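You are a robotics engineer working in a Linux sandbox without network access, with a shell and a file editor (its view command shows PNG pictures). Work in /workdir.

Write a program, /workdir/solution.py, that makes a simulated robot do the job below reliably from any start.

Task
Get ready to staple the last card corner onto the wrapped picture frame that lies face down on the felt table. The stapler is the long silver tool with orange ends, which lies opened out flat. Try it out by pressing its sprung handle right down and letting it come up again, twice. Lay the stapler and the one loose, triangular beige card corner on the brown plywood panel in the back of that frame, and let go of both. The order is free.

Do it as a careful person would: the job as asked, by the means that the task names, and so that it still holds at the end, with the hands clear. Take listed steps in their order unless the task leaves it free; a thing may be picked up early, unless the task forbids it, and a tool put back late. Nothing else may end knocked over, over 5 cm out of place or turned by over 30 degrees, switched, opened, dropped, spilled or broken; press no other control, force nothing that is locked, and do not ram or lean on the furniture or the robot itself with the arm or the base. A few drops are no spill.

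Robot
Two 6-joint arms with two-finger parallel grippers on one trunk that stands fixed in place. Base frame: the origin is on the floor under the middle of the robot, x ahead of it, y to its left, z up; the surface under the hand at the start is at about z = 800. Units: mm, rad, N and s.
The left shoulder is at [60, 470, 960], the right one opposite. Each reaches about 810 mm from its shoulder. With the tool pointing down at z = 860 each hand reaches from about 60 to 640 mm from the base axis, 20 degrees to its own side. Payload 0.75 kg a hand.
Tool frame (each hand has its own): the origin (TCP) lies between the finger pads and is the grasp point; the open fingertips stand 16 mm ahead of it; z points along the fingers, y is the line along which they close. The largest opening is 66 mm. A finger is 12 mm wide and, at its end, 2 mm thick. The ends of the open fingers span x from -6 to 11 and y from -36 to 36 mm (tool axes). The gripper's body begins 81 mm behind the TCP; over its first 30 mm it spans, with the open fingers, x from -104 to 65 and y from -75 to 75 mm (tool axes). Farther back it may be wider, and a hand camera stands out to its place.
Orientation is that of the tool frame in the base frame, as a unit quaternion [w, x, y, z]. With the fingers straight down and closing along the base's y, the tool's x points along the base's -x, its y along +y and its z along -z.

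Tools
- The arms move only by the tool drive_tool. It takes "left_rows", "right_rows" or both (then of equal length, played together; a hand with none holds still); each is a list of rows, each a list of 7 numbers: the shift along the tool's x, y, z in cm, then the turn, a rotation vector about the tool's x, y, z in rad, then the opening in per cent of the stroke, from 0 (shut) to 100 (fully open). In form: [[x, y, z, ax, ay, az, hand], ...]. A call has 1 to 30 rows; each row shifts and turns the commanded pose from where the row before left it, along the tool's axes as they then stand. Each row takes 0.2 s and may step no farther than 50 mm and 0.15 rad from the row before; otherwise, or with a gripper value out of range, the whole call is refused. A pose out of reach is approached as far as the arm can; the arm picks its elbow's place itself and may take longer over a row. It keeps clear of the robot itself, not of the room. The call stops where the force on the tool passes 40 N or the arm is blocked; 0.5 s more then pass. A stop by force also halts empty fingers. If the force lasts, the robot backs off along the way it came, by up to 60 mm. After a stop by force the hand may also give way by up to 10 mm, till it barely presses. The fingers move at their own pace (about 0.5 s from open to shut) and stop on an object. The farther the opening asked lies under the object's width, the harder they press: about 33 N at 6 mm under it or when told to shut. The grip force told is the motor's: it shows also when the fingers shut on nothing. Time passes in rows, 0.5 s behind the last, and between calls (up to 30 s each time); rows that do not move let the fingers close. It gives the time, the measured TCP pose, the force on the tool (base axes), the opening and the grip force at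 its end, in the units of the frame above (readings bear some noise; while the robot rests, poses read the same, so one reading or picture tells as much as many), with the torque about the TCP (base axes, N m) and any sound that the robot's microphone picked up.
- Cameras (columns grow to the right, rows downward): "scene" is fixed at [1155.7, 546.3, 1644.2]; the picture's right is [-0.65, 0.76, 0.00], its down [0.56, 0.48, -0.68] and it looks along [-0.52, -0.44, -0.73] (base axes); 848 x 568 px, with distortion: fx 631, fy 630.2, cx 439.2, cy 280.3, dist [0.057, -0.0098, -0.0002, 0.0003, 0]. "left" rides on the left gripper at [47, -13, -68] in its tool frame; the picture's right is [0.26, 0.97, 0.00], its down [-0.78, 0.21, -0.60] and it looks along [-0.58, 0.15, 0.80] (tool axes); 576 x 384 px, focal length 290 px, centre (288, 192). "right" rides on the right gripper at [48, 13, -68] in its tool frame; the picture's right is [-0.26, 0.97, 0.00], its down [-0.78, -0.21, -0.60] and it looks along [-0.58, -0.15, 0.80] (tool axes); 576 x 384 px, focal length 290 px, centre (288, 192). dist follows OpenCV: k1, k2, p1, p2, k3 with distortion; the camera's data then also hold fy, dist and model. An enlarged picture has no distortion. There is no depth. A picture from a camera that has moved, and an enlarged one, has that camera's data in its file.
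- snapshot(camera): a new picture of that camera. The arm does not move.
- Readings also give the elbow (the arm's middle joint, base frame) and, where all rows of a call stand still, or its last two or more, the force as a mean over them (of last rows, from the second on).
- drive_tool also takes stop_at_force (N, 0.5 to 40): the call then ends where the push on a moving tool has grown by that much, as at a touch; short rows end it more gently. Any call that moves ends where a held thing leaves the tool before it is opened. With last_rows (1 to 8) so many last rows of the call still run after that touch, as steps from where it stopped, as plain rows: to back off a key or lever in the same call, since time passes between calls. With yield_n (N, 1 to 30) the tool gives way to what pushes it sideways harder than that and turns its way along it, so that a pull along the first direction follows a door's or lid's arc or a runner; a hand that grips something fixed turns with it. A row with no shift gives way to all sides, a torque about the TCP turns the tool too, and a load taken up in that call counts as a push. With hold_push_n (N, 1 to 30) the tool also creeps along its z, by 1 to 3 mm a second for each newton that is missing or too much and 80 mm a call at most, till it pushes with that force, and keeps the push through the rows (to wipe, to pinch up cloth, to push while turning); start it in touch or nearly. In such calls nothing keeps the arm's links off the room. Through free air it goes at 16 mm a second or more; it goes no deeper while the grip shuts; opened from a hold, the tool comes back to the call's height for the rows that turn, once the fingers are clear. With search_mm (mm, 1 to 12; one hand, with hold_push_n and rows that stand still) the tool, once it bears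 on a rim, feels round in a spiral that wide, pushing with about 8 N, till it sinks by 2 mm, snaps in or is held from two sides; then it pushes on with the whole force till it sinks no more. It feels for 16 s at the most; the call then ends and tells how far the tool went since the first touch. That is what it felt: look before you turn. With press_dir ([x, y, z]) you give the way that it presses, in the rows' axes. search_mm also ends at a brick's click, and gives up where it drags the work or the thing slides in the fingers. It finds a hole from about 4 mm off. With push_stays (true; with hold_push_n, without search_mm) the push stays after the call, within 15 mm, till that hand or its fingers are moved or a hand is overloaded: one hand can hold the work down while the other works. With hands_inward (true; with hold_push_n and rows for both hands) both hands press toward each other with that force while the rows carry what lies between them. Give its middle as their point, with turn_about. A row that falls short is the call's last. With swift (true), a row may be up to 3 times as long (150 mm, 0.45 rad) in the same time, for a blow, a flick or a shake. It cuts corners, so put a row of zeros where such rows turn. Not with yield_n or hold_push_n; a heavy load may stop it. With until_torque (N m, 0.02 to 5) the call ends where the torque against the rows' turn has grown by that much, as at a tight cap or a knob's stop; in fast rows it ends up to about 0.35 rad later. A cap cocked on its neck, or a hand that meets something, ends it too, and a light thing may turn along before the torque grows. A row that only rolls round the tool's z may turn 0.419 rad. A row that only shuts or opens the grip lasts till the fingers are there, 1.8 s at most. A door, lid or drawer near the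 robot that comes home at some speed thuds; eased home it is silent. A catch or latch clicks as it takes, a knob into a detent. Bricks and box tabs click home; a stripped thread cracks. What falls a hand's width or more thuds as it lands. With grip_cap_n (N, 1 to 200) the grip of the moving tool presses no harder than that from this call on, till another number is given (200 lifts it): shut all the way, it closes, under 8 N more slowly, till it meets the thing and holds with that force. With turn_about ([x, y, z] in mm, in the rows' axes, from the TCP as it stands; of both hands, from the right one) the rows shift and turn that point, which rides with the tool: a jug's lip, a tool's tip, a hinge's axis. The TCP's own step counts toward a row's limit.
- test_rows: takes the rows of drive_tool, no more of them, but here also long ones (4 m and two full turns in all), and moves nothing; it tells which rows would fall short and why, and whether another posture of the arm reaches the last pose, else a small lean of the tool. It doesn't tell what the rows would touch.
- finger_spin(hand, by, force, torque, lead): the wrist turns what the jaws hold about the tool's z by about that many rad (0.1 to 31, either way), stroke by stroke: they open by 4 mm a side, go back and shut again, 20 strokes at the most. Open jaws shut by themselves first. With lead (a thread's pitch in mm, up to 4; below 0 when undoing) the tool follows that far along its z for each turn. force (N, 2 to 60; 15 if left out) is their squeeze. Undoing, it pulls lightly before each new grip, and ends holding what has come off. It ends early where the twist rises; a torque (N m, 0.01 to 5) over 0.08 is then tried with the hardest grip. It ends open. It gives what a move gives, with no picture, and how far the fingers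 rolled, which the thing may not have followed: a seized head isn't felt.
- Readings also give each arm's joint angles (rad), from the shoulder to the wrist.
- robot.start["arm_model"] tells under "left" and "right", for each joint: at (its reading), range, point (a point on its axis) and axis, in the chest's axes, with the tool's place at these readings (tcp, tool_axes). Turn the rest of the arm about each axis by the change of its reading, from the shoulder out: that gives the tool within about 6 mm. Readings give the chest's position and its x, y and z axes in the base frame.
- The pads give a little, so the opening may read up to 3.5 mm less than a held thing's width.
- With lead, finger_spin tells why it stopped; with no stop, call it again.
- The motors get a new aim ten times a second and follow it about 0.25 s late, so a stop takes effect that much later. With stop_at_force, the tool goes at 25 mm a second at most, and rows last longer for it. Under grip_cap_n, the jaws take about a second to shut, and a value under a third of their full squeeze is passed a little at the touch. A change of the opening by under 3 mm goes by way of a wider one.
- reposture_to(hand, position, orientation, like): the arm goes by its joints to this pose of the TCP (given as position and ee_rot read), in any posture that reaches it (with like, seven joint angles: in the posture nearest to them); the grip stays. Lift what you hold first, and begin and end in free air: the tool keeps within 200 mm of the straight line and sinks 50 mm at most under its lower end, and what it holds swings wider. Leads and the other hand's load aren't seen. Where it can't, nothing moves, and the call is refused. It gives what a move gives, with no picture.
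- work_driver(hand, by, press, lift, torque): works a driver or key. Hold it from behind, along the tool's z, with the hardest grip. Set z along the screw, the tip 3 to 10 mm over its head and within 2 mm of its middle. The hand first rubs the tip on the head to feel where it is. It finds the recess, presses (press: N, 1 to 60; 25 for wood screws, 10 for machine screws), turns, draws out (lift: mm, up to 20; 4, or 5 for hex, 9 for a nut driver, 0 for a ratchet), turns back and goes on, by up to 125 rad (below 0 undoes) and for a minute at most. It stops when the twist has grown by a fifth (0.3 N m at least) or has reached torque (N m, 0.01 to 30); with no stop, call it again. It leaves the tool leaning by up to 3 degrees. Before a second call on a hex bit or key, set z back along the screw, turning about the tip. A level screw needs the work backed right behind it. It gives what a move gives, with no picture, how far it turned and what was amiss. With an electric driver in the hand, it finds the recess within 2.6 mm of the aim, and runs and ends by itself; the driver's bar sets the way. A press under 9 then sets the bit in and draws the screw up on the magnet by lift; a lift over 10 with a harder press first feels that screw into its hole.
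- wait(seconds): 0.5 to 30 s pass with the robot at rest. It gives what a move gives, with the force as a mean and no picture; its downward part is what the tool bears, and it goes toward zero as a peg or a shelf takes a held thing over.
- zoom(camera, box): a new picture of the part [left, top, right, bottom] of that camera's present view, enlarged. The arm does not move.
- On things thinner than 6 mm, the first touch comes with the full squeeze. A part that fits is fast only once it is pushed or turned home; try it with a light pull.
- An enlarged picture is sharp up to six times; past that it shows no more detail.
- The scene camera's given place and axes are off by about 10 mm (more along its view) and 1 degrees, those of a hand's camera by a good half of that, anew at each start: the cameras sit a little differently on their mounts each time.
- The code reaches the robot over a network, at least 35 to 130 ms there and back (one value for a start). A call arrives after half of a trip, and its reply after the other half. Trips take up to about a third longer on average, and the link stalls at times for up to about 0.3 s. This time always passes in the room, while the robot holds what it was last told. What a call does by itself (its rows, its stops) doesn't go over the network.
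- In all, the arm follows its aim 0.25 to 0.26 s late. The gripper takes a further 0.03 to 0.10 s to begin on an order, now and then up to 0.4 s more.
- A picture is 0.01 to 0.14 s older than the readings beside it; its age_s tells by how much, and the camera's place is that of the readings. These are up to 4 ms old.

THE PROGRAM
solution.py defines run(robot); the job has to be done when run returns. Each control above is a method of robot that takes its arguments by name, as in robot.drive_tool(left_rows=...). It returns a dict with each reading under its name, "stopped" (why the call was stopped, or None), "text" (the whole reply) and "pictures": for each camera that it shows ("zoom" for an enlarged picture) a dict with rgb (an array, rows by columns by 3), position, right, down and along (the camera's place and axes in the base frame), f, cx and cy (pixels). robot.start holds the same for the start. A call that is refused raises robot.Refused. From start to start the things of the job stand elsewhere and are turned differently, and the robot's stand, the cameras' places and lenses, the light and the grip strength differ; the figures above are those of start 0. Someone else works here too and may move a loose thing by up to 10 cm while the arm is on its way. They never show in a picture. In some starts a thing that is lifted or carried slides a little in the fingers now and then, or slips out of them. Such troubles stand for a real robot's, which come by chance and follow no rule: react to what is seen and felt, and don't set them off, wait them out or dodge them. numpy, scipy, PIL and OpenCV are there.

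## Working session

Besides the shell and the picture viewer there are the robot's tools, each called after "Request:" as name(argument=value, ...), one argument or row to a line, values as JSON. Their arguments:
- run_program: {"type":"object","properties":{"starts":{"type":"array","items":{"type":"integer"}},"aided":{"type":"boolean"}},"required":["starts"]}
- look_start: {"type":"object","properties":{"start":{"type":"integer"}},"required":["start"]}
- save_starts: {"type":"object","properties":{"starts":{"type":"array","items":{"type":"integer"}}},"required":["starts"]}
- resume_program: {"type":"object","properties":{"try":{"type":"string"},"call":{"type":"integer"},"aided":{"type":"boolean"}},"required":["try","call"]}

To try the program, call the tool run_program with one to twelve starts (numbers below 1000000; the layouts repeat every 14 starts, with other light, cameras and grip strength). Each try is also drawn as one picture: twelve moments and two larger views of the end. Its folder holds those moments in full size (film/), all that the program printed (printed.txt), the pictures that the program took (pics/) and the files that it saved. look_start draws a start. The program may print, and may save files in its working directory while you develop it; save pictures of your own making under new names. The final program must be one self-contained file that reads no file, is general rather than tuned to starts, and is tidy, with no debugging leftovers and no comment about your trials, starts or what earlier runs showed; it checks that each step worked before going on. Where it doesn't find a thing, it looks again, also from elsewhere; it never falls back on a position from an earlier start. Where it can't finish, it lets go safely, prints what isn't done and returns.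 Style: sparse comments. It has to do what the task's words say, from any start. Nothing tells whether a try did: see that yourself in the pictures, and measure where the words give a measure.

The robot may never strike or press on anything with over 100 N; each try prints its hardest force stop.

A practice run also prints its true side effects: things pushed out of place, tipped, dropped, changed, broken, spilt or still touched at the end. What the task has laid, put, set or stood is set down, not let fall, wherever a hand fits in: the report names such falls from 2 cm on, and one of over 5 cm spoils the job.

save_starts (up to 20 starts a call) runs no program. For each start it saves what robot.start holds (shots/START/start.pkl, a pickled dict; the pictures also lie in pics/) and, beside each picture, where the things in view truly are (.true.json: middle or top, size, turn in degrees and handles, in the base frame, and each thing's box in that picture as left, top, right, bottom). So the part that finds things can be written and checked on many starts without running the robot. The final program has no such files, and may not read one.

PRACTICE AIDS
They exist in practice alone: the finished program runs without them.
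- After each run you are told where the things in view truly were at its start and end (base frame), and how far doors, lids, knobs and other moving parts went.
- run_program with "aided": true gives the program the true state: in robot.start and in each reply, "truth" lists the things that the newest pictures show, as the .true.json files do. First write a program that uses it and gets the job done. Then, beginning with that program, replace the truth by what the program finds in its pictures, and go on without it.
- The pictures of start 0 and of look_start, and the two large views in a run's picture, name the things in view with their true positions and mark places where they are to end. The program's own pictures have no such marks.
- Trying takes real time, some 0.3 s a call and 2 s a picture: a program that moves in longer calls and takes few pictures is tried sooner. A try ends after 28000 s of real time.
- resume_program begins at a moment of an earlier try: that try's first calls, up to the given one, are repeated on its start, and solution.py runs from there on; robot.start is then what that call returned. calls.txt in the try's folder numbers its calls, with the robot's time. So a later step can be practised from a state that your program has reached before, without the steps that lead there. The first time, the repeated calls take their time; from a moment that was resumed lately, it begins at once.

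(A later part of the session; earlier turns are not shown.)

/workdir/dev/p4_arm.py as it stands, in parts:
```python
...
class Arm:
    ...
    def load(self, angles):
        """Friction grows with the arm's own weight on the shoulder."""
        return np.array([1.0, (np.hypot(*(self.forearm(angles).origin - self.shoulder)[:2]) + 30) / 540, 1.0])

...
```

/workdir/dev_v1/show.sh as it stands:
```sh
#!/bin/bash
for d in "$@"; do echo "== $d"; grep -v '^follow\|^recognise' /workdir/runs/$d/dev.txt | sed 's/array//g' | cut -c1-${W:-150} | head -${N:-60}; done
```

```bash
cd /workdir && cat dev/p6_*.py; cat dev/devtools.py
```

```text
# ---------------------------------------------------------------- the job

class Job:
    CLEAR_Z = TABLE_Z + 100

    def __init__(self, robot):
        self.robot = robot
        self.left, self.right = Arm(robot, "left"), Arm(robot, "right")
        self.stapler = Thing("stapler", [STAPLER_UPRIGHT], guess_stapler, 0.38, 200)
        self.card = Thing("card corner", [CARD_FLAT], guess_card, 0.58, 6)
        self.panel, self.clutter, self.scene, self.scene_error = None, None, None, np.zeros(3)
        self.parked, self.holder, self.presses = set(), None, 0

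    # ------------------------------------------------------------ getting about

    def rise(self, arm):
        if arm.pose.origin[2] < self.CLEAR_Z - 10:
            arm.move(arm.pose.at_height(self.CLEAR_Z))

    def travel(self, arm, goal):
        """Take an empty hand to a pose in free air, with the other arm out of the way."""
        self.park(self.right if arm is self.left else self.left)
        self.parked.discard(arm)
        self.rise(arm)
        arm.opening = Arm.STROKE
        upright = arm.within_reach(Pose(arm.pose.origin, tool_axes(heading_of(arm.pose.axes), 0)))
        arm.move(*([] if can_carry(arm, arm.pose, goal) else [upright]), goal, pace=40)

    def park(self, arm):
        if arm not in self.parked:
            self.rise(arm)
            arm.reposture(Pose(arm.shoulder + [250, 0, 40], tool_axes(0, 0)))
            self.parked.add(arm)

    # ------------------------------------------------------------ looking

    def overview(self):
        for arm in (self.right, self.left):
            self.park(arm)
        self.scene = self.scene_view(self.robot.snapshot(camera="scene")["pictures"]["scene"])
        return self.scene

    def scene_view(self, picture):
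        view = View(picture)
        view.pose = view.pose.shifted(-self.scene_error)
        return view

    def enlarged(self, point, span):
        middle, half = self.scene.project(point), span / 2 * self.scene.scale_at(point) * np.array([1, 2 / 3])
        middle = np.clip(middle, half, self.scene.size - half)
        box = [float(v) for v in (*(middle - half), *(middle + half))]
        return self.scene_view(self.robot.zoom(camera="scene", box=box)["pictures"]["zoom"])

    def panel_in(self, view, guess):
        colours = Colours(view)
        turns = [guess @ lying(0, 0, 0, angle * DEG) for angle in (-6, -3, 0, 3, 6)]
        _, pose, shift = match(view, colours.plywood, colours.tape, [PANEL], turns, 60, detail=60)
        pose = pose.shifted(view.pose.axes[:, :2] @ shift / view.scale_at(pose.origin))
        pose, quality, seen = fit(view, [(PANEL, colours.untaped)], pose, (25, 25, 20, 4, 4, 6), (20, 12, 6, 3, 3))
        dev("panel", quality, seen, pose.origin, pose.yaw / DEG)  #DEV
        return pose if quality > 0.85 and seen > 0.6 else None

    def calibrate(self, arm, panel):
        """Set the hand camera right by the fingertips and the panel; gives the panel as this arm finds it."""
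        heading = arm.outward(panel.origin)
        heading += np.clip(wrap(2 * (panel.yaw - 12 * DEG - heading)) / 2, -20 * DEG, 20 * DEG)
        remoteness = max(np.linalg.norm((panel.origin - arm.shoulder)[:2]) - 880, 0)
        for back, height, aside in ((275, 165, 7), (250, 190, 25), (300, 150, -12), (260, 200, 7)):
            height += remoteness / 2
            pose = Pose(panel.origin - back * ahead(heading) + height * UP, tool_axes(heading, 5 * DEG))
            for _ in range(4):
                origin = arm.within_reach(pose).origin
                slant = np.arctan2(np.linalg.norm((panel.origin - origin)[:2]) - 150, height)
                facing = bearing(panel.origin - origin) - arm.side * aside * DEG
                pose = Pose(origin, tool_axes(facing, slant - 30 * DEG))
            self.travel(arm, pose)
            if not arm.calibrated:
                arm.calibrate()
            seen = arm.calibrated and self.panel_in(arm.view(), panel)
            if seen:
                return arm.true_up(seen, panel.yaw)
        raise Trouble(f"the {arm.name} hand's camera does not show the panel")

    def find_panel(self):
        view = self.overview()
        colours = Colours(view)
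        value, pose = guess_panel(view, colours)
        pose, quality, _ = fit(view, [(PANEL, colours.untaped)], pose, (15, 15, 3, 1, 1, 4), (8, 5, 3, 3))
        dev("scene panel", value, quality, pose.origin, pose.yaw / DEG)  #DEV
        if value < 0.3:
            raise Trouble("the plywood panel is not in sight")
        self.panel = self.calibrate(self.left, lying(*pose.origin[:2], PANEL_Z, pose.yaw))
        self.scene_error = (pose.origin - self.panel.origin) * [1, 1, 0]
        dev("panel found", self.panel.origin, self.panel.yaw / DEG, self.left.offsets / DEG)  #DEV

    def surroundings(self, thing):
        other = self.card if thing is self.stapler else self.stapler
        return [self.panel.apply(FRAME)] + ([other.solid] if other.pose else [])

    def recognise(self, thing, view, expected=(), allowance=0.0):
        """Take the thing's pose from a picture, if it shows there."""
        colours, supports, fits = Colours(view), self.surroundings(thing), []
        for form in thing.forms if thing.trail else [thing.form]:
            guesses = list(expected if form is thing.form else []) + thing.guess(view, colours, form, supports)
            for guess in distinct(guesses, 8):
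                rating, pose = refine(view, colours, form, guess, supports)
                fits.append((rating, form, pose))
        dev("recognise", thing.name, [(round(float(r), 2), thing.forms.index(f), p.origin.round(), round(p.yaw / DEG)) for r, f, p in sorted(fits, key=first)[::-1][:3]])  #DEV
        keep("look", view, self, thing)  #DEV
        fits = [f for f in fits if f[0] > thing.rating - allowance and not self.is_fixed(thing, *f[1:])]
        if fits:
            _, thing.form, thing.pose = max(fits, key=first)
        return bool(fits)

    def is_fixed(self, thing, form, pose):
        """Whether this is one of the card corners that are stapled to the frame already."""
        from_corner = np.abs(self.panel.local(pose.apply(form.middle))) - FRAME.max(0) + 14
        return thing is self.card and np.linalg.norm(from_corner[:2]) < 30

    def sightings(self, thing):
        """Set the thing's pose to where it may lie: where it was last, then by one camera after another."""
        yield thing.pose is not None
        view = self.overview()
        guesses = thing.guess(view, Colours(view), thing.form, self.surroundings(thing))
        for guess in thing.trail[2::4] + guesses:
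            if not self.is_fixed(thing, thing.form, guess):
                yield self.recognise(thing, self.enlarged(guess.origin, 330), [guess, *thing.trail])
        for arm, angle, radius in ((self.left, -45, 380), (self.left, -15, 480), (self.left, -55, 500),
                                   (self.left, 0, 300), (self.right, 35, 400)):
            station = arm.shoulder + radius * ahead(angle * DEG)
            self.travel(arm, Pose([*station[:2], TABLE_Z + 230], tool_axes(angle * DEG, 5 * DEG)))
            yield self.recognise(thing, arm.view(), thing.trail, 0.04)

    def inspect(self, arm, thing, heading):
        """Look closely at where the thing should be, and take its pose from that if it is seen."""
        for _ in range(3):
            vantage, expected = arm.vantage(thing.solid, heading), thing.middle
            if not vantage:
                return False
            if not arm.offsets.any():
                self.calibrate(arm, self.panel)
            self.travel(arm, vantage)
            if not self.recognise(thing, arm.view(), [thing.pose, *thing.trail]):
                return False
            dev("inspect", arm.name, thing.name, thing.pose.origin, thing.pose.yaw / DEG, np.arccos(min(1, thing.pose.axes[2, 2])) / DEG)  #DEV
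            if np.linalg.norm(thing.middle - expected) < 25:
                return True
        return False

    def locate(self, thing):
        """Find the thing; gives the arm whose camera has it in view."""
        for _ in filter(None, self.sightings(thing)):
            left, right = (np.linalg.norm((thing.middle - arm.shoulder)[:2]) for arm in (self.left, self.right))
            arm = self.left if left < max(720, right) else self.right
            if self.inspect(arm, thing, arm.outward(thing.middle)):
                truly(self, thing)  #DEV
                thing.trail = []
                return arm
        thing.pose = None
        raise Trouble(f"the {thing.name} is nowhere to be seen")

    def confirm(self, arm, thing, doubt):
        """From close by, make sure that the thing still lies there, and mend its pose by about doubt mm."""
        view = arm.view()
        parts = thing.form.coloured(Colours(view))
        value, pose = search(view, parts, thing.pose, 6 + doubt, doubt, 3)
        pose, quality, _ = fit(view, parts, pose, (4, 4, 0.5 + doubt / 4, 0.7, 0.7, 2), (12, 6, 3, 3))
        dev("confirm", thing.name, value, quality, pose.apply(thing.form.middle) - thing.middle); keep("confirm", view, self, thing, arm)  #DEV
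        if (value + quality) / 2 < 0.6 * thing.rating:
            raise Trouble(f"the {thing.name} is not where it was")
        thing.pose = pose.turned(rot_z(pose.yaw - thing.pose.yaw) @ thing.pose.axes @ pose.axes.T,
                                 pose.apply(parts[0][0].mean(0)))

    def seen_in_hand(self, arm, thing, grasp):
        """The grasp as the hand's camera now shows it, or None."""
        view, tool, fits = arm.view(), arm.pose, []
        parts = thing.form.coloured(Colours(view))
        for angle in (0, -9, 9, -18, 18):
            guess = (tool @ grasp.inverse()).turned(turn(tool.axes[:, 1] * angle * DEG), tool.origin)
            pose, quality, _ = fit(view, parts, guess, (4, 3, 4, 2, 3, 2), (24, 12, 6, 3, 3))
            fits.append((quality - abs(angle) / 100, pose))
        quality, pose = max(fits, key=first)
        dev("in hand", quality, np.arccos(pose.axes[2, 2]) / DEG, arm.width); keep("held", view, self, thing, arm, grasp=grasp)  #DEV
        return pose.inverse() @ tool if quality > 0.2 else None

    # ------------------------------------------------------------ handling

    def stroke(self, arm):
        """Press the cap under the fingertips until more force sinks it no farther, and come up again."""
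        start, aim = arm.reading, arm.aim
        top = self.stapler.pose.apply(CAP_TOP)[2]
        gap, depths = arm.pose.apply(FINGERTIP)[2] - top, []
        arm.drive([arm.bearing_down(start, aim, gap + sink, force) for sink, force in ((-3, 0), (0, 0), (2, 2), (4, 5), (6, 8))])
        for force in (11, 14, 17, 20):
            arm.drive([arm.bearing_down(start, aim, gap + 8, force)] * 3)
            depths.append(top - arm.pose.apply(FINGERTIP)[2])
            bottomed = len(depths) > 1 and depths[-1] - depths[-2] < 0.7 and depths[-1] > 6
            if bottomed or depths[-1] > 15:
                break
        dev("stroke", gap, np.array(depths), arm.force, self.stapler.pose.local(arm.pose.apply(FINGERTIP)) - CAP_TOP)  #DEV
        arm.drive([arm.bearing_down(start, aim, gap + sink, force) for sink, force in ((7, 8), (6, 3))])
        arm.shift(start.origin - arm.reading.origin, free=False, pace=5, like=aim)
        if not bottomed or depths[-1] > 15:
            raise Trouble("the stapler's handle did not go right down")

    def try_stapler(self, arm, axes):
        stapler = self.stapler

        def over_cap(height):
            return stapler.pose.apply(CAP_TOP) + height * UP - axes @ FINGERTIP

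        arm.opening = 5
        arm.move(Pose(over_cap(28) - 8 * ahead(heading_of(axes)), axes))
        self.confirm(arm, stapler, 3)
        arm.nudge(over_cap(9), 3)
        self.confirm(arm, stapler, 0)
        while self.presses < 2:
            arm.nudge(over_cap(9), 1.8)
            self.stroke(arm)
            self.confirm(arm, stapler, 0)
            self.presses += 1

    def holds(self, arm, thing):
        return -6 < arm.width - thing.form.width < 5

    def pick(self, arm, thing, grasp):
        """Close the fingers on the thing; gives the grasp that came of it."""
        arm.opening = thing.opening
        arm.move(before(thing.pose @ grasp))
        self.confirm(arm, thing, 9)
        tool = thing.pose @ grasp
        arm.go(tool.shifted(28 * UP), pace=12, tolerance=2.5)
        arm.move(tool, pace=10)
        dev("down", arm.pose.origin - tool.origin, arm.force)  #DEV
        if np.linalg.norm(tool.origin - arm.pose.origin) > 2.5:
            arm.shift(np.clip(tool.origin - arm.pose.origin, -6, 6))
        if np.linalg.norm(tool.origin - arm.pose.origin) > 7:
            raise Trouble(f"the fingers did not get down beside the {thing.name}")
        self.holder = arm
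        arm.grip(0, grip_cap_n=thing.squeeze)
        dev("gripped", thing.name, arm.width, arm.pose.origin - tool.origin)  #DEV
        if not self.holds(arm, thing):
            self.let_go(arm)
            raise Trouble(f"the fingers missed the {thing.name}")
        return Pose([*grasp.origin[:2], thing.pose.local(arm.pose.origin)[2]], thing.pose.axes.T @ arm.pose.axes)

    def carry(self, arm, thing, grasp, route):
        """Carry the thing along the route; short of the frame, see whether it has sagged in the fingers."""
        foot, frame = grasp.local(thing.form.foot), self.panel.apply(FRAME)
        seen = self.seen_in_hand(arm, thing, grasp)
        arm.move(arm.pose.at_height(max(route[0].origin[2], arm.pose.origin[2] + 15)), pace=10)
        truly(self, thing, f"lifted {arm.width}")  #DEV
        approach = list(itertools.takewhile(lambda pose: clearance(pose.apply(foot) * [1, 1, 0], frame) > 30, route))
        sabotage(self, arm, thing, route)  #DEV
        if approach:
            arm.trace(approach)
        if len(approach) < len(route) and self.holds(arm, thing):
            now = seen and self.seen_in_hand(arm, thing, seen)
            lowest = [arm.pose.apply(g.local(thing.form.foot))[:, 2].min() for g in ((seen, now) if now else [grasp])]
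            raised = np.clip(lowest[0] - lowest[-1], 0, 20) * UP
            arm.nudge(arm.pose.at_height(route[0].origin[2]).origin + raised, 4)
            truly(self, thing, f"crossing {raised[2]:.0f}")  #DEV
            arm.trace([pose.shifted(raised) for pose in route[len(approach):]])
        if not self.holds(arm, thing):
            raise Trouble(f"the {thing.name} slipped out of the fingers")
        arm.nudge(route[-1].at_height(arm.pose.origin[2]).origin, 3)
        truly(self, thing, f"carried {arm.width}")  #DEV

    def set_down(self, arm):
        """Lower the hand until something bears what it holds, and let go."""
        stalls = 0
        for _ in range(12):
            height = arm.reading.origin[2]
            try:
                arm.shift(-9 * UP, free=False, pace=4)
                stalls = stalls + 1 if height - arm.reading.origin[2] < 4.5 else 0
            except Trouble:
                stalls += 0.5
            dev("lower", arm.pose.origin[2], height - arm.reading.origin[2], arm.force)  #DEV
            if stalls >= 2 or arm.width < 5:
                break
        self.let_go(arm)

    def let_go(self, arm):
        arm.grip(min(arm.width + 14, Arm.STROKE))
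        self.holder = None
        arm.move(arm.pose.shifted(35 * UP), pace=10)

    def transfer(self, arm, thing, grasp, place, route):
        dev("transfer", arm.name, thing.name, grasp.origin, np.arccos(-grasp.axes[2, 2]) / DEG, "to", place.origin, place.yaw / DEG, len(route))  #DEV
        actual = self.pick(arm, thing, grasp)
        route = [arm.within_reach(pose @ grasp.inverse() @ actual) for pose in route]
        try:
            self.carry(arm, thing, actual, route)
            arm.move((place @ actual).shifted(4 * UP), pace=8)
        finally:
            reached = np.argmin([np.abs((pose.inverse() @ arm.pose).apply(100 * np.eye(3)) - 100 * np.eye(3)).max()
                                 for pose in route])
            passed = [pose @ actual.inverse() for pose in route[reached::-1][:9]]
            thing.trail = [thing.form.settled(pose, self.surroundings(thing)) for pose in passed]
            thing.pose = thing.trail[0 if self.holds(arm, thing) else len(passed) // 2]
        self.set_down(arm)
        thing.trail = thing.trail[:1]
        truly(self, thing, "put")  #DEV

    # ------------------------------------------------------------ the order of work

    def lies_on_panel(self, thing):
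        over_edge = np.abs(self.panel.local(thing.pose.apply(thing.form.foot))[:, :2]) - PANEL_HALF
        dev("over edge", over_edge.max())  #DEV
        return over_edge.max() < 8 and is_level(thing.pose) and thing.pose.origin[2] < PANEL_Z + 15

    def plan(self, thing, clutter):
        """The next move of this thing, onto the panel if that can be: (arm, grasp, place)."""
        obstacles = self.surroundings(thing)
        neighbours = obstacles[1:]
        if thing is self.card and not self.stapler.laid:
            grasp = grasp_at(STAPLER_UPRIGHT.holds[0], np.pi, LONG_LEAN)
            reserved = panel_place(self.left, STAPLER_UPRIGHT, grasp, self.panel, [])[1]
            neighbours += [reserved.apply(STAPLER_UPRIGHT.solid)] if reserved else []
        if thing is self.card or self.presses >= 2:
            plan = delivery(self.left, thing, self.panel, obstacles, neighbours)
            if plan:
                return (self.left, *plan)
        for arm in (self.left, self.right) if thing.setbacks > 2 else (self.left,):
            plan = staging(arm, self.left, thing, obstacles, clutter)
            if plan:
                return (arm, *plan)
        thing.setbacks += 1
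        raise Trouble(f"the {thing.name} cannot be taken as things lie")

    def advance(self, thing):
        """Look at the thing and do the next step with it."""
        seen_by = self.locate(thing)
        if thing is self.stapler and self.presses < 2:
            axes = pressing(seen_by, thing.pose)
            if axes is not None and thing.form is STAPLER_UPRIGHT and is_level(thing.pose):
                return self.try_stapler(seen_by, axes)
        elif self.lies_on_panel(thing):
            thing.laid = True
            return
        arm, grasp, place = self.plan(thing, self.clutter)
        route = carrying(arm, thing, grasp, place, self.surroundings(thing), self.clutter)
        heading, planned = heading_of((thing.pose @ grasp).axes), thing.solid
        if arm is not seen_by or abs(wrap(heading - heading_of(arm.pose.axes))) > 25 * DEG:
            self.inspect(arm, thing, heading)
        if np.abs(thing.solid - planned).max() > 20:
            raise Trouble(f"the {thing.name} is not where it was")
        self.transfer(arm, thing, grasp, place, route)

    def survey(self):
        """Find the panel, the two things and what else lies on the table."""
        if not self.panel:
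            self.find_panel()
        for thing in (self.card, self.stapler):
            any(self.sightings(thing))
        self.clutter = Clutter(self.scene, [thing.solid for thing in (self.card, self.stapler) if thing.pose])

    def empty_hand(self):
        if self.holder and self.holder.width > 5:
            self.set_down(self.holder)
        elif self.holder:
            self.let_go(self.holder)

    def step(self):
        """Do what comes next; tells whether all is done."""
        self.empty_hand()
        if not self.clutter:
            self.survey()
        waiting = [thing for thing in (self.stapler, self.card) if not thing.laid]
        if not waiting:
            for thing in (self.stapler, self.card):
                thing.laid = False
                self.advance(thing)
            return self.stapler.laid and self.card.laid
        thing = min(waiting, key=lambda t: t.setbacks // 2)
        thing.setbacks += 1
        self.advance(thing)
        thing.setbacks = 0
        return False

    def work(self):
        for _ in range(STEPS):
            try:
                if self.step():
                    return
            except (Trouble, self.robot.Refused) as trouble:
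                dev("TROUBLE", trouble); truly(self, self.stapler); truly(self, self.card)  #DEV
                print(f"Looking again, since {trouble}.")

    def finish(self):
        """Leave both hands empty and clear of the table, and tell what is not done."""
        for action in (self.empty_hand, lambda: self.park(self.left), lambda: self.park(self.right)):
            try:
                action()
            except (Trouble, self.robot.Refused) as trouble:
                print(f"While clearing the hands: {trouble}.")
        if self.presses < 2:
            print(f"Not done: the stapler's handle was pressed {self.presses} of 2 times.")
        for thing in (self.stapler, self.card):
            if not thing.laid:
                print(f"Not done: the {thing.name} was not seen lying on the panel.")


STEPS = 14


def run(robot):
    job = Job(robot)
    try:
        job.work()
    finally:
        job.finish()


import pickle
np.set_printoptions(precision=1, suppress=True, linewidth=200)
LOG = open("dev.txt", "w") if __name__ != "lib" else None
def dev(*a):
    print(" ".join(" ".join(str(round(float(x), 2) if isinstance(x, (float, np.floating)) else x) for x in a).split()), file=LOG, flush=True)
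def truth(reply):
    t = reply.get("truth") or []
    return {x["name"]: x for x in (t if isinstance(t, list) else t["things"])}
def extra(reply):
    return [l for l in reply["text"].split("\n") if not l.startswith(("left_", "right_", "chest", "time", "left joints", "right joints", "stops so far"))]

def truly(job, thing, tag=""):
    if not job.robot.start.get("truth"): return
    t = truth(job.robot.snapshot(camera="scene"))
    out = []
    if thing is job.stapler and "stapler" in t and "stapler handle" in t:
        out = [np.array(t["stapler handle"]["pivot"]) - [0, 0, 8], t["stapler"]["yaw"], "tilt", t["stapler"]["tilt"], "base", t.get("stapler base", {}).get("now")]
    if thing is job.card and "card corner" in t:
        c = t["card corner"]; yaw = wrap((c["yaw"] + 135) * DEG)
        out = [c["centre"] + rot_z(yaw) @ [0, -3, -13], yaw / DEG, "tilt", c["tilt"]]
    dev("  TRUE", tag, thing.name, *out)

KEPT = [0]
def true_pose(job, thing):
    if not job.robot.start.get("truth"): return None
    t = truth(job.robot.snapshot(camera="scene"))
    if thing is job.stapler and "stapler" in t and "stapler handle" in t:
        return (*(np.array(t["stapler handle"]["pivot"]) - [0, 0, 8]), t["stapler"]["yaw"] * DEG, t["stapler"]["tilt"])
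    if thing is job.card and "card corner" in t:
        c = t["card corner"]; yaw = wrap((c["yaw"] + 135) * DEG)
        return (*(c["centre"] + rot_z(yaw) @ [0, -3, -13]), yaw, c["tilt"])
def keep(tag, view, job=None, thing=None, arm=None, **info):
    KEPT[0] += 1
    P = lambda p: p and (p.origin, p.axes)
    d = dict(tag=tag, rgb=view.rgb.astype(np.uint8), cam=P(view.pose), focal=view.focal, centre=view.centre, k=(view.k1, view.k2), hidden=view.hidden,
             thing=thing and thing.name, pose=thing and P(thing.pose), true=thing and true_pose(job, thing), tool=arm and P(arm.pose), width=arm and arm.width,
             panel=job and P(job.panel), **{k: P(v) if isinstance(v, Pose) else v for k, v in info.items()})
    pickle.dump(d, open(f"v{KEPT[0]:03d}_{tag}.pkl", "wb"))
    return d["true"]

SABOTAGE = 0
def sabotage(job, arm, thing, route):
    n = job.__dict__.setdefault("drops", {})
    if n.get(thing.name, 0) >= SABOTAGE or route[-1].origin[0] < 620: return
    n[thing.name] = n.get(thing.name, 0) + 1
    rng = np.random.default_rng(int(abs(arm.reading.origin).sum() * 100))
    k = len(route) - int(rng.integers(2, 15 if thing is job.stapler else 11))
    arm.trace(route[:max(k, 1)])
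    arm.trace([route[max(k, 1) - 1].shifted([*rng.uniform(-8, 8, 2), 0])])
    arm.grip(min(arm.width + 12, 66))
    arm.trace([p.shifted(25 * UP) for p in route[max(k, 1) - 1:k + 3]])
    arm.grip(0)
    raise Trouble("SABOTAGE")
```

Request:
run_program(
  starts=[14,18,22,24,15,11],
  aided=true,
)

```text
start 14: the program ran to its end; ended at 220 s after 174 calls; force stops 0; side effects: none; picture: runs/013_start14/film.png
truly, at the start (base frame, mm): stapler handle middle [402.0, -29.0, 822.0], turned to -0.0 degrees (shut 0.0, open 8.0); stapler middle [420.0, -23.0, 805.0], turned -163.0 degrees; frame back top [860.0, 285.0, 821.0], turned -73.0 degrees; card corner middle [358.0, 145.0, 813.0], turned 39.0 degrees; stapler base middle [511.0, 4.0, 802.0], turned to 0.0 degrees (shut 170.0, open 0.0); cardboard strip middle [549.0, -165.0, 801.0], turned -90.0 degrees; screwdriver shaft middle [578.0, 190.0, 811.0], turned 3.0 degrees; screwdriver middle [579.0, 136.0, 812.0], turned 3.0 degrees; picture hanger middle [580.0, -299.0, 807.0], turned 30.0 degrees; hanging cord middle [522.0, -367.0, 802.0]; picture hanger middle [591.0, -357.0, 807.0], turned -15.0 degrees; cardboard strip middle [720.0, -93.0, 801.0], turned -90.0 degrees
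truly, at the end (base frame, mm): stapler handle middle [707.0, 328.0, 843.0], turned to -0.0 degrees (shut 0.0, open 8.0); stapler middle [726.0, 332.0, 826.0], turned -167.0 degrees; frame back top [860.0, 285.0, 821.0], turned -73.0 degrees; card corner middle [734.0, 277.0, 835.0], turned 10.0 degrees; hanging cord middle [522.0, -367.0, 802.0]; screw tin middle [608.0, -442.0, 807.0], turned -90.0 degrees; screwdriver shaft middle [578.0, 190.0, 811.0], turned 3.0 degrees; cardboard strip middle [549.0, -165.0, 801.0], turned -90.0 degrees
truly, parts that move: stapler handle turns from 0 (shut) to 8 (open) degrees: -0 at the start, -0 to 8 on the way, -0 at the end; stapler base turns from 170 (shut) to 0 (open) degrees: 0 at the start, 0 to 0.3 on the way, -0 at the end
Looking again, since the stapler cannot be taken as things lie.
Looking again, since the stapler is not where it was.

start 18: the program ran to its end; ended at 277 s after 216 calls; force stops 0; side effects: none; picture: runs/013_start18/film.png
truly, at the start (base frame, mm): stapler handle middle [401.0, -45.0, 822.0], turned to -0.0 degrees (shut 0.0, open 8.0); stapler middle [419.0, -41.0, 805.0], turned -168.0 degrees; frame back top [860.0, 285.0, 821.0], turned -73.0 degrees; card corner middle [267.0, -26.0, 813.0], turned -177.0 degrees; stapler base middle [512.0, -22.0, 802.0], turned to 0.0 degrees (shut 170.0, open 0.0); cardboard strip middle [549.0, -165.0, 801.0], turned -90.0 degrees; screwdriver shaft middle [578.0, 191.0, 811.0], turned 3.0 degrees; screwdriver middle [579.0, 136.0, 812.0], turned 3.0 degrees; picture hanger middle [580.0, -299.0, 807.0], turned 30.0 degrees; hanging cord middle [522.0, -367.0, 802.0]; cardboard strip middle [720.0, -93.0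, 801.0], turned -90.0 degrees
truly, at the end (base frame, mm): stapler handle middle [713.0, 334.0, 843.0], turned to -0.0 degrees (shut 0.0, open 8.0); stapler middle [731.0, 340.0, 826.0], turned -163.0 degrees; frame back top [860.0, 285.0, 821.0], turned -73.0 degrees; card corner middle [735.0, 256.0, 835.0], turned -153.0 degrees; hanging cord middle [522.0, -367.0, 802.0]; wood screw middle [602.0, -427.0, 806.0], turned -50.0 degrees; screw tin middle [608.0, -442.0, 807.0], turned -90.0 degrees; wood screw middle [613.0, -430.0, 806.0], turned 102.0 degrees; picture hanger middle [580.0, -299.0, 807.0], turned 30.0 degrees; screwdriver shaft middle [578.0, 191.0, 811.0], turned 3.0 degrees; cardboard strip middle [549.0, -165.0, 801.0], turned -90.0 degrees
truly, parts that move: stapler handle turns from 0 (shut) to 8 (open) degrees: -0 at the start, -0 to 8 on the way, -0 at the end; stapler base turns from 170 (shut) to 0 (open) degrees: 0 at the start, 0 to 0.3 on the way, 0 at the end
Looking again, since the stapler cannot be taken as things lie.
Looking again, since the stapler is not where it was.
Looking again, since the stapler cannot be taken as things lie.

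start 22: the program ran to its end; ended at 188 s after 143 calls; force stops 0; side effects: none; picture: runs/013_start22/film.png
truly, at the start (base frame, mm): stapler handle middle [436.0, 73.0, 822.0], turned to -0.0 degrees (shut 0.0, open 8.0); stapler middle [445.0, 90.0, 805.0], turned -116.0 degrees; frame back top [860.0, 285.0, 821.0], turned -73.0 degrees; card corner middle [353.0, -35.0, 813.0], turned -120.0 degrees; stapler base middle [487.0, 176.0, 802.0], turned to 0.0 degrees (shut 170.0, open 0.0); cardboard strip middle [549.0, -165.0, 801.0], turned -90.0 degrees; screwdriver shaft middle [578.0, 191.0, 811.0], turned 3.0 degrees; screwdriver middle [579.0, 136.0, 812.0], turned 3.0 degrees; picture hanger middle [580.0, -299.0, 807.0], turned 30.0 degrees; hanging cord middle [522.0, -367.0, 802.0]; picture hanger middle [591.0, -357.0, 807.0], turned -15.0 degrees; cardboard strip middle [720.0, -93.0, 801.0], turned -90.0 degrees
truly, at the end (base frame, mm): stapler handle middle [720.0, 329.0, 843.0], turned to -0.0 degrees (shut 0.0, open 8.0); stapler middle [737.0, 334.0, 826.0], turned -162.0 degrees; frame back top [860.0, 285.0, 821.0], turned -73.0 degrees; card corner middle [738.0, 240.0, 835.0], turned -152.0 degrees; hanging cord middle [522.0, -367.0, 802.0]; wood screw middle [596.0, -448.0, 806.0], turned 25.0 degrees; wood screw middle [602.0, -427.0, 806.0], turned -50.0 degrees; screw tin middle [608.0, -442.0, 807.0], turned -90.0 degrees; picture hanger middle [591.0, -357.0, 807.0], turned -15.0 degrees; wood screw middle [613.0, -430.0, 806.0], turned 102.0 degrees; wood screw middle [620.0, -460.0, 806.0], turned -179.0 degrees; picture hanger middle [580.0, -299.0, 807.0], turned 30.0 degrees; screwdriver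 shaft middle [578.0, 191.0, 811.0], turned 3.0 degrees; cardboard strip middle [549.0, -165.0, 801.0], turned -90.0 degrees
truly, parts that move: stapler handle turns from 0 (shut) to 8 (open) degrees: -0 at the start, -0 to 8 on the way, -0 at the end; stapler base turns from 170 (shut) to 0 (open) degrees: 0 at the start, 0 to 0.3 on the way, -0 at the end

start 24: the program ran to its end; ended at 223 s after 162 calls; force stops 0; side effects: none; picture: runs/013_start24/film.png
truly, at the start (base frame, mm): stapler handle middle [493.0, -6.0, 822.0], turned to -0.0 degrees (shut 0.0, open 8.0); stapler middle [484.0, 11.0, 805.0], turned -63.0 degrees; frame back top [860.0, 285.0, 821.0], turned -73.0 degrees; card corner middle [337.0, 63.0, 813.0], turned 115.0 degrees; stapler base middle [442.0, 96.0, 802.0], turned to 0.0 degrees (shut 170.0, open 0.0); screwdriver shaft middle [578.0, 190.0, 811.0], turned 3.0 degrees; cardboard strip middle [549.0, -165.0, 801.0], turned -90.0 degrees; screwdriver middle [579.0, 136.0, 812.0], turned 3.0 degrees; picture hanger middle [580.0, -299.0, 807.0], turned 30.0 degrees; hanging cord middle [522.0, -367.0, 802.0]; picture hanger middle [591.0, -357.0, 807.0], turned -15.0 degrees; cardboard strip middle [720.0, -93.0, 801.0], turned -90.0 degrees
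truly, at the end (base frame, mm): stapler handle middle [718.0, 329.0, 843.0], turned to -0.0 degrees (shut 0.0, open 8.0); stapler middle [736.0, 334.0, 826.0], turned -163.0 degrees; frame back top [860.0, 285.0, 821.0], turned -73.0 degrees; card corner middle [738.0, 244.0, 835.0], turned -152.0 degrees; hanging cord middle [522.0, -367.0, 802.0]; wood screw middle [596.0, -448.0, 806.0], turned 25.0 degrees; wood screw middle [602.0, -427.0, 806.0], turned -50.0 degrees; screw tin middle [608.0, -442.0, 807.0], turned -90.0 degrees; picture hanger middle [591.0, -357.0, 807.0], turned -15.0 degrees; wood screw middle [613.0, -430.0, 806.0], turned 102.0 degrees; picture hanger middle [580.0, -299.0, 807.0], turned 30.0 degrees; screwdriver shaft middle [578.0, 190.0, 811.0], turned 3.0 degrees; cardboard strip middle [549.0, -165.0, 801.0], turned -90.0 degrees
truly, parts that move: stapler handle turns from 0 (shut) to 8 (open) degrees: -0 at the start, -0 to 8 on the way, -0 at the end; stapler base turns from 170 (shut) to 0 (open) degrees: 0 at the start, 0 to 1 on the way, -0 at the end
Looking again, since the stapler is not where it was.

start 15: the program ran to its end; ended at 192 s after 157 calls; force stops 0; side effects: none; picture: runs/013_start15/film.png
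truly, at the start (base frame, mm): stapler handle middle [374.0, 139.0, 822.0], turned to -0.0 degrees (shut 0.0, open 8.0); stapler middle [391.0, 148.0, 805.0], turned -154.0 degrees; frame back top [860.0, 285.0, 821.0], turned -73.0 degrees; card corner middle [327.0, -37.0, 813.0], turned 121.0 degrees; stapler base middle [477.0, 190.0, 802.0], turned to 0.0 degrees (shut 170.0, open 0.0); screwdriver shaft middle [578.0, 191.0, 811.0], turned 3.0 degrees; screwdriver middle [579.0, 136.0, 812.0], turned 3.0 degrees; cardboard strip middle [549.0, -165.0, 801.0], turned -90.0 degrees
truly, at the end (base frame, mm): stapler handle middle [719.0, 328.0, 843.0], turned to -0.0 degrees (shut 0.0, open 8.0); stapler middle [737.0, 333.0, 826.0], turned -162.0 degrees; frame back top [860.0, 285.0, 821.0], turned -73.0 degrees; card corner middle [731.0, 239.0, 835.0], turned -154.0 degrees; hanging cord middle [522.0, -367.0, 802.0]; wood screw middle [596.0, -448.0, 806.0], turned 25.0 degrees; wood screw middle [602.0, -427.0, 806.0], turned -50.0 degrees; screw tin middle [608.0, -442.0, 807.0], turned -90.0 degrees; picture hanger middle [591.0, -357.0, 807.0], turned -15.0 degrees; wood screw middle [613.0, -430.0, 806.0], turned 102.0 degrees; wood screw middle [620.0, -460.0, 806.0], turned -179.0 degrees; picture hanger middle [580.0, -299.0, 807.0], turned 30.0 degrees; screwdriver shaft middle [578.0, 191.0, 811.0], turned 3.0 degrees; cardboard strip middle [549.0, -165.0, 801.0], turned -90.0 degrees
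truly, parts that move: stapler handle turns from 0 (shut) to 8 (open) degrees: -0 at the start, -0 to 8 on the way, -0 at the end; stapler base turns from 170 (shut) to 0 (open) degrees: 0 at the start, 0 to 0.9 on the way, -0 at the end
Looking again, since the stapler is not where it was.
Looking again, since the left arm was stopped: stopped in row 9 (left hand): the held thing left the tool; the commanded pose is now the measured one.

start 11: the program ran to its end; ended at 151 s after 117 calls; force stops 0; side effects: none; picture: runs/013_start11/film.png
truly, at the start (base frame, mm): stapler handle middle [421.0, 235.0, 822.0], turned to -0.0 degrees (shut 0.0, open 8.0); stapler middle [409.0, 221.0, 805.0], turned 49.0 degrees; frame back top [860.0, 285.0, 821.0], turned -73.0 degrees; card corner middle [372.0, -12.0, 813.0], turned -53.0 degrees; stapler base middle [346.0, 150.0, 802.0], turned to 0.0 degrees (shut 170.0, open 0.0); screwdriver middle [579.0, 136.0, 812.0], turned 3.0 degrees; cardboard strip middle [549.0, -165.0, 801.0], turned -90.0 degrees; screwdriver shaft middle [578.0, 191.0, 811.0], turned 3.0 degrees; picture hanger middle [580.0, -299.0, 807.0], turned 30.0 degrees; cardboard strip middle [720.0, -93.0, 801.0], turned -90.0 degrees; hanging cord middle [522.0, -367.0, 802.0]
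truly, at the end (base frame, mm): stapler handle middle [718.0, 331.0, 843.0], turned to -0.0 degrees (shut 0.0, open 8.0); stapler middle [735.0, 336.0, 826.0], turned -163.0 degrees; frame back top [860.0, 285.0, 821.0], turned -73.0 degrees; card corner middle [739.0, 270.0, 835.0], turned 12.0 degrees; hanging cord middle [522.0, -367.0, 802.0]; wood screw middle [596.0, -448.0, 806.0], turned 25.0 degrees; wood screw middle [602.0, -427.0, 806.0], turned -50.0 degrees; screw tin middle [608.0, -442.0, 807.0], turned -90.0 degrees; wood screw middle [613.0, -430.0, 806.0], turned 102.0 degrees; picture hanger middle [591.0, -357.0, 807.0], turned -15.0 degrees; picture hanger middle [580.0, -299.0, 807.0], turned 30.0 degrees; screwdriver shaft middle [578.0, 191.0, 811.0], turned 3.0 degrees; cardboard strip middle [549.0, -165.0, 801.0], turned -90.0 degrees
truly, parts that move: stapler handle turns from 0 (shut) to 8 (open) degrees: -0 at the start, -0 to 8 on the way, -0 at the end; stapler base turns from 170 (shut) to 0 (open) degrees: 0 at the start, 0 to 0.3 on the way, -0 at the end
```

```bash
cd /workdir && for s in 14 18 24 15; do echo == $s; grep -E 'TROUBLE|^stroke|^transfer|TRUE put|over edge|^calib' runs/013_start$s/dev.txt | sed 's/array//g' | cut -c1-140; done
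```

```text
== 14
calib 0.95 [ 2.2 5.1 -4.7]
stroke 8.87 [8.7 8.8] [ 6.1 -6.9 20.9] [ 2.3 0.6 -8.8]
stroke 10.2 [9.2 9.2] [-9.5 17.2 15.7] [ 3.7 -3.7 -9.2]
over edge 390.03
TROUBLE the stapler cannot be taken as things lie
over edge 391.66
transfer left card corner [ 0. 20.5 21.5] 39.0 to [735.9 281. 822.3] 146.21 25
TRUE put card corner [735.7 280.5 822. ] 145.0 tilt 0
over edge -10.68
over edge 389.95
calib 0.88 [ 2.5 -6.9 -6.2]
transfer right stapler [35. 0. 21.5] 10.0 to [437. -19.2 800. ] -172.0 3
TRUE put stapler [438. -11. 800.] -171.0 tilt 0 base -0.0
over edge 406.41
transfer left stapler [35. 0. 21.5] 39.0 to [775.2 341.6 822.3] -168.79 34
TROUBLE the stapler is not where it was
over edge 405.68
transfer left stapler [35. 0. 21.5] 39.0 to [775.2 341.6 822.3] -168.79 31
TRUE put stapler [764. 340. 821.] -167.0 tilt 0 base -0.0
over edge -0.19
over edge 0.15
over edge -11.13
== 18
calib 0.97 [-6.2 10.4 7.2]
stroke 9.23 [10.2 10.3] [ 0. 0.5 18.7] [ 2.1 -5.2 -10.3]
stroke 10.05 [9.8 9.9] [-2.3 2.8 19.3] [ 1.9 -4.8 -9.9]
over edge 399.21
TROUBLE the stapler cannot be taken as things lie
over edge 515.02
transfer left card corner [ 0. 20.5 21.5] 39.0 to [734.4 256.2 825.4] -18.19 33
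TRUE put card corner [734.1 253.1 822. ] -18.0 tilt 0
over edge -5.73
over edge 399.44
calib 0.31 [-0.8 4.7 36.4]
calib 0.87 [-7.1 4. 2.2]
transfer right stapler [35. 0. 21.5] 10.0 to [437. -19.3 800. ] -172.0 3
TRUE put stapler [436. -17. 800.] -172.0 tilt 0 base -0.0
over edge 414.19
transfer left stapler [35. 0. 21.5] 39.0 to [767.5 351.4 825.4] -163.19 33
TROUBLE the stapler is not where it was
over edge 413.1
TROUBLE the stapler cannot be taken as things lie
over edge 414.27
transfer right stapler [35. 0. 21.5] 10.0 to [437. -19.3 800. ] -172.0 10
TRUE put stapler [440. -17. 800.] -172.0 tilt 0 base -0.0
over edge 411.43
transfer left stapler [35. 0. 21.5] 39.0 to [767.5 351.4 825.4] -163.19 33
TRUE put stapler [768. 351. 821.] -163.0 tilt 0 base 0.0
over edge -11.42
over edge -11.33
over edge -6.03
== 24
calib 0.93 [-7.4 4. 2.7]
stroke 10.32 [8.6 8.8] [ 9.6 -11.1 20.7] [-2.1 -1.2 -8.8]
stroke 9.01 [8.9 9. ] [ 7.8 -8.6 17.3] [-2.9 -0.3 -9. ]
over edge 301.62
transfer left stapler [45. 0. 21.5] 22.0 to [463.9 85.6 800. ] 76.0 37
TRUE put stapler [463. 73. 800.] 78.0 tilt 0 base 0.0
over edge 326.4
transfer left stapler [35. 0. 21.5] 39.0 to [768.3 349.1 823.7] -163.58 31
TROUBLE the stapler is not where it was
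over edge 275.44
transfer left stapler [35. 0. 21.5] 39.0 to [768.3 349.1 823.7] -163.58 32
TRUE put stapler [773. 346. 821.] -163.0 tilt 0 base -0.0
over edge -13.54
over edge 419.44
transfer left card corner [ 0. 20.5 21.5] 39.0 to [731.6 245.5 823.7] -18.58 23
TRUE put card corner [737.1 241.1 822. ] -17.0 tilt 0
over edge -0.83
over edge -13.38
over edge -1.64
== 15
calib 0.94 [-13. 1.1 14.8]
TROUBLE the stapler is not where it was
stroke 9.33 [10.3 10.5] [-7.9 7.2 13.3] [ 2.7 -2. -10.5]
stroke 9.71 [10.1 10.3] [-6.1 3.9 13. ] [ 2.6 -0.2 -10.3]
over edge 405.76
transfer left stapler [35. 0. 21.5] 39.0 to [766.8 352.3 823.7] -163.33 22
TROUBLE the left arm was stopped: stopped in row 9 (left hand): the held thing left the tool; the commanded pose is now the measured one
over edge 407.71
transfer left stapler [35. 0. 21.5] 39.0 to [766.8 352.3 823.7] -163.33 22
TRUE put stapler [774. 345. 821.] -162.0 tilt 0 base -0.0
over edge -11.74
over edge 453.78
transfer left card corner [ 0. 20.5 21.5] 39.0 to [730.8 248.5 823.7] -23.33 30
TRUE put card corner [730. 236.2 822. ] -19.0 tilt 0
over edge 6.07
over edge -11.78
over edge 6.69
```

View /workdir/runs/013_start14/film.png

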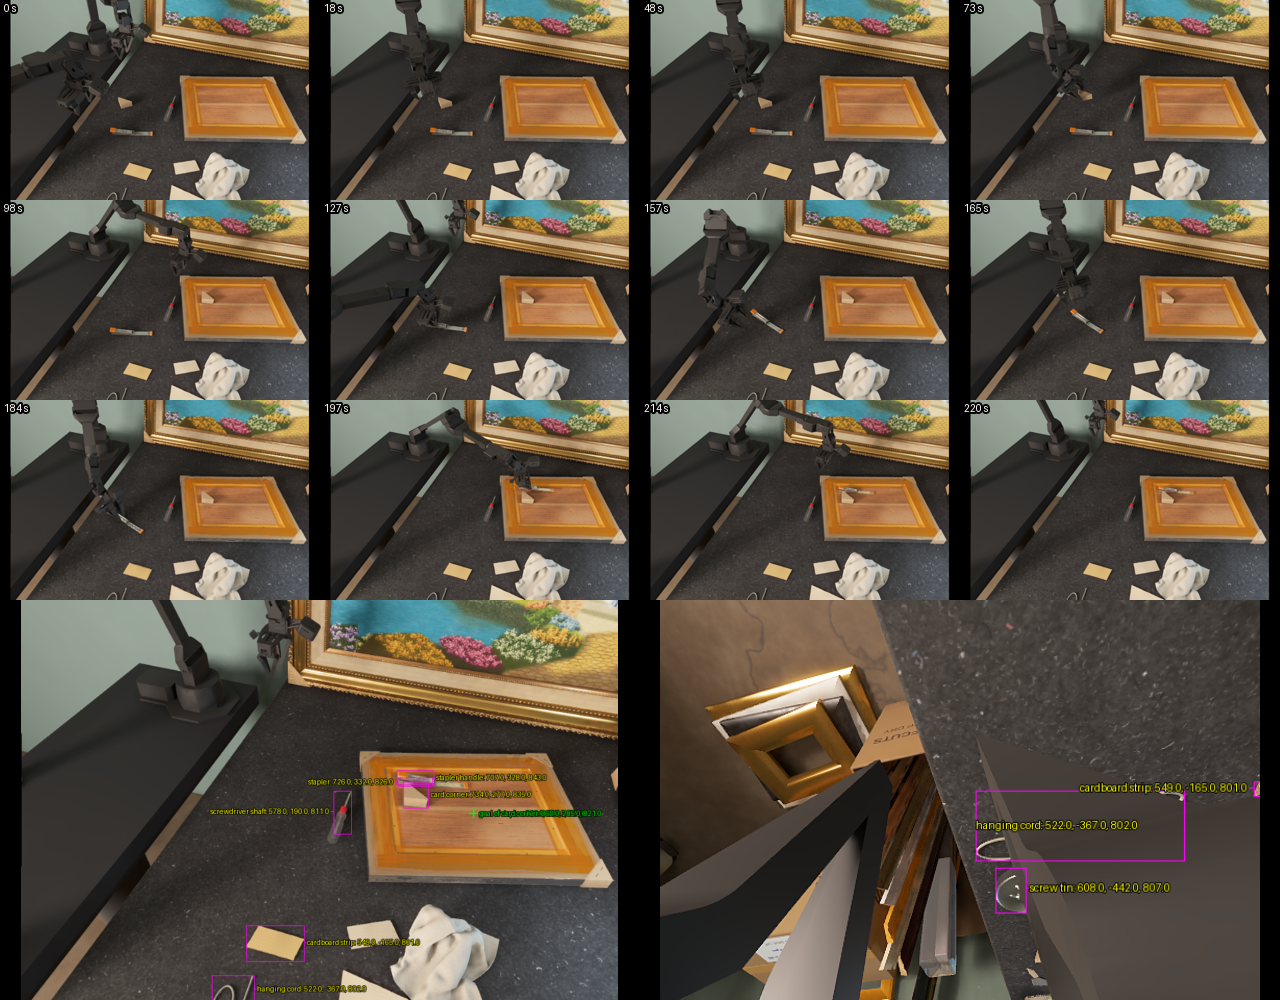

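```bash
cd /workdir && python3 - <<'E'
import json,glob
f=sorted(glob.glob('shots/0/pics/*scene*.true.json'))[0]
t=json.load(open(f))
t=t if isinstance(t,list) else t['things']
for x in t:
    if any(k in x['name'] for k in('frame','stapler','card corner','goal')): print(x)
E
ls dev; cat dev/ed.py
```

```text
{'name': 'stapler handle', 'centre': [402.0, -29.0, 822.0], 'handles': [[387.0, -34.0, 829.0]], 'moves': 'turns', 'axis': [0.29, -0.96, 0.0], 'pivot': [457.0, -12.0, 808.0], 'now': -0.0, 'shut_open': [0.0, 8.0], 'box': [455, 191, 482, 228]}
{'name': 'stapler', 'centre': [420.0, -23.0, 805.0], 'size': [86.0, 12.0, 10.0], 'yaw': -163.0, 'tilt': 0, 'foot_top_z': [800.0, 810.0], 'box': [456, 202, 478, 232]}
{'name': 'frame back', 'top': [860.0, 285.0, 821.0], 'size': [240.0, 340.0], 'yaw': -73.0}
{'name': 'card corner', 'centre': [358.0, 145.0, 813.0], 'size': [54.0, 54.0, 27.0], 'yaw': 39.0, 'tilt': 0, 'foot_top_z': [800.0, 827.0], 'box': [542, 218, 572, 249]}
{'name': 'stapler base', 'centre': [511.0, 4.0, 802.0], 'moves': 'turns', 'axis': [-0.29, 0.96, 0.0], 'pivot': [457.0, -12.0, 800.0], 'now': 0.0, 'shut_open': [170.0, 0.0], 'box': [436, 224, 465, 262]}
build.sh
devtools.py
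ed.py
exp.py
exp_old1.py
fitdims.py
fitfinger.py
kin.py
lib.py
mont.py
p0_head.py
p1_shapes.py
p2_vision.py
p3_find.py
p4_arm.py
p5_plan.py
p6_job.py
show.sh
sysid.py
t1.py
t10.py
t11.py
t12.py
t13.py
t14.py
t15.py
t16.py
t17.py
t18.py
t2.py
t3.py
t4.py
t5.py
t6.py
t7.py
t8.py
t9.py
v.py
def sub(f,a,b):
    f=F[f]; s=open(f).read(); assert a in s,(f,a); open(f,'w').write(s.replace(a,b))
def cut(f,a,b,new):
    f=F[f]; s=open(f).read(); i=s.index(a); j=s.index(b,i) if b else len(s); open(f,'w').write(s[:i]+new+s[j:])
import glob
F=dict(enumerate(sorted(glob.glob('/workdir/dev/p[0-9]_*.py')))); F['dev']='/workdir/dev/devtools.py'
```

```bash
cd /workdir && grep -v '^follow\|^recognise' runs/013_start15/dev.txt | sed 's/array//g' | cut -c1-150 | tail -32; ls runs/013_start15 | head -8; cat runs/013_start15/printed.txt | cut -c1-200
```

```text
TRUE carried 15.6 stapler [765. 347. 840.] -163.0 tilt 5 base 0.9
lower 848.35 2.9 [15. -4. 0.1]
lower 847.81 0.6 [18.1 -4.7 2.2]
TRUE put stapler [774. 345. 821.] -162.0 tilt 0 base -0.0
inspect left stapler [770.5 342.3 823.2] -164.69 0.0
TRUE stapler [774. 345. 821.] -162.0 tilt 0 base -0.0
over edge -11.74
inspect left card corner [323.2 -32.9 804.5] -104.66 0.0
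TRUE card corner [324.1 -36.3 800. ] -104.0 tilt 0
over edge 453.78
inspect left card corner [322.7 -31.9 803.4] -104.72 0.0
transfer left card corner [ 0. 20.5 21.5] 39.0 to [730.8 248.5 823.7] -23.33 30
confirm card corner 0.8 0.97 [-0.3 -0.7 0.3]
down [-1. -0.5 1.4] [ 6. -5.2 -1.6]
gripped card corner 39.4 [-0.4 -0.6 1.5]
in hand 0.96 1.58 39.4
TRUE lifted 39.4 card corner [320.1 -37.3 843. ] -103.0 tilt 1
in hand 0.64 2.3 37.8
TRUE crossing 0 card corner [540.7 212.1 841. ] -50.0 tilt 9
TRUE carried 37.8 card corner [728.9 242.2 839. ] -21.0 tilt 9
lower 848.15 3.2 [-13.3 3.5 -0.1]
lower 846.35 1.8 [26.8 -5.9 2.4]
TRUE put card corner [730. 236.2 822. ] -19.0 tilt 0
inspect left card corner [723.5 237.2 826.2] -20.14 0.0
TRUE card corner [730. 236.2 822. ] -19.0 tilt 0
over edge 6.07
inspect left stapler [770.6 342.3 823. ] -164.8 0.0
TRUE stapler [774. 345. 821.] -162.0 tilt 0 base -0.0
over edge -11.78
inspect left card corner [723.1 237.1 826.1] -19.67 0.0
TRUE card corner [730. 236.2 822. ] -19.0 tilt 0
over edge 6.69
calls.txt
dev.txt
film
film.png
pics
printed.txt
solution.py
v001_look.pkl
Looking again, since the stapler is not where it was.
Looking again, since the left arm was stopped: stopped in row 9 (left hand): the held thing left the tool; the commanded pose is now the measured one.
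```

```bash
cd /workdir && grep -v '^follow\|^recognise' runs/013_start14/dev.txt | sed 's/array//g' | cut -c1-150 | tail -27; grep 'panel' runs/013_start*/dev.txt | grep found | cut -c1-150
```

```text
TRUE card corner [735.7 280.5 822. ] 145.0 tilt 0
inspect left stapler [416.9 35.6 796. ] 160.25 0.0
inspect left stapler [416.3 36.3 795.8] 160.19 0.0
TRUE stapler [411. 38. 800.] 162.0 tilt 0 base -0.0
over edge 405.68
inspect left stapler [417.6 35.9 795.8] 160.07 0.0
transfer left stapler [35. 0. 21.5] 39.0 to [775.2 341.6 822.3] -168.79 31
confirm stapler 0.47 0.61 [ 4.4 5.2 -4.7]
down [1.9 0.6 1.8] [ 2.1 -3.6 0.3]
gripped stapler 15.1 [ 1. -0.8 1. ]
in hand 0.51 0.7 15.1
TRUE lifted 15.1 stapler [410. 40. 846.] 162.0 tilt 0 base 0.0
in hand 0.51 1.98 15.1
TRUE crossing 0 stapler [463. 227. 848.] 177.0 tilt 0 base 0.1
TRUE carried 15.1 stapler [761. 343. 839.] -167.0 tilt 1 base 0.3
lower 839.47 3.2 [-21.9 8.3 -0.7]
lower 838.53 0.9 [ 2.5 -1.7 1. ]
TRUE put stapler [764. 340. 821.] -167.0 tilt 0 base -0.0
inspect left stapler [767. 331.9 821.6] -169.29 0.0
TRUE stapler [764. 340. 821.] -167.0 tilt 0 base -0.0
over edge -0.19
inspect left stapler [766.7 331.9 821.6] -169.36 0.0
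TRUE stapler [764. 340. 821.] -167.0 tilt 0 base -0.0
over edge 0.15
inspect left card corner [740. 272.1 821.5] 143.18 0.0
TRUE card corner [735.7 279.5 822. ] 145.0 tilt 0
over edge -11.13
runs/013_start11/dev.txt:panel found [857.3 277. 822.8] 15.87 [ 0.1 -0.1 0.1 -0.2 -0.2 -0.7]
runs/013_start14/dev.txt:panel found [863.8 272.8 822.3] 15.47 [ 1.9 -0.8 1.3 -5.5 -3.1 1.9]
runs/013_start15/dev.txt:panel found [856.7 281.2 823.7] 15.87 [-1.4 -0.1 0.2 4.1 -0.5 2.3]
runs/013_start18/dev.txt:panel found [859.2 282.6 825.4] 17.36 [ 0.5 -0.2 0.4 -1.6 -0.9 -1. ]
runs/013_start22/dev.txt:panel found [856.6 277. 822.1] 15.53 [ 0.2 0.1 -0.2 -0.5 0.6 -0.4]
runs/013_start24/dev.txt:panel found [857.6 277.3 823.7] 15.48 [-0.8 -0.1 0.2 2.3 -0.5 -0.1]
```

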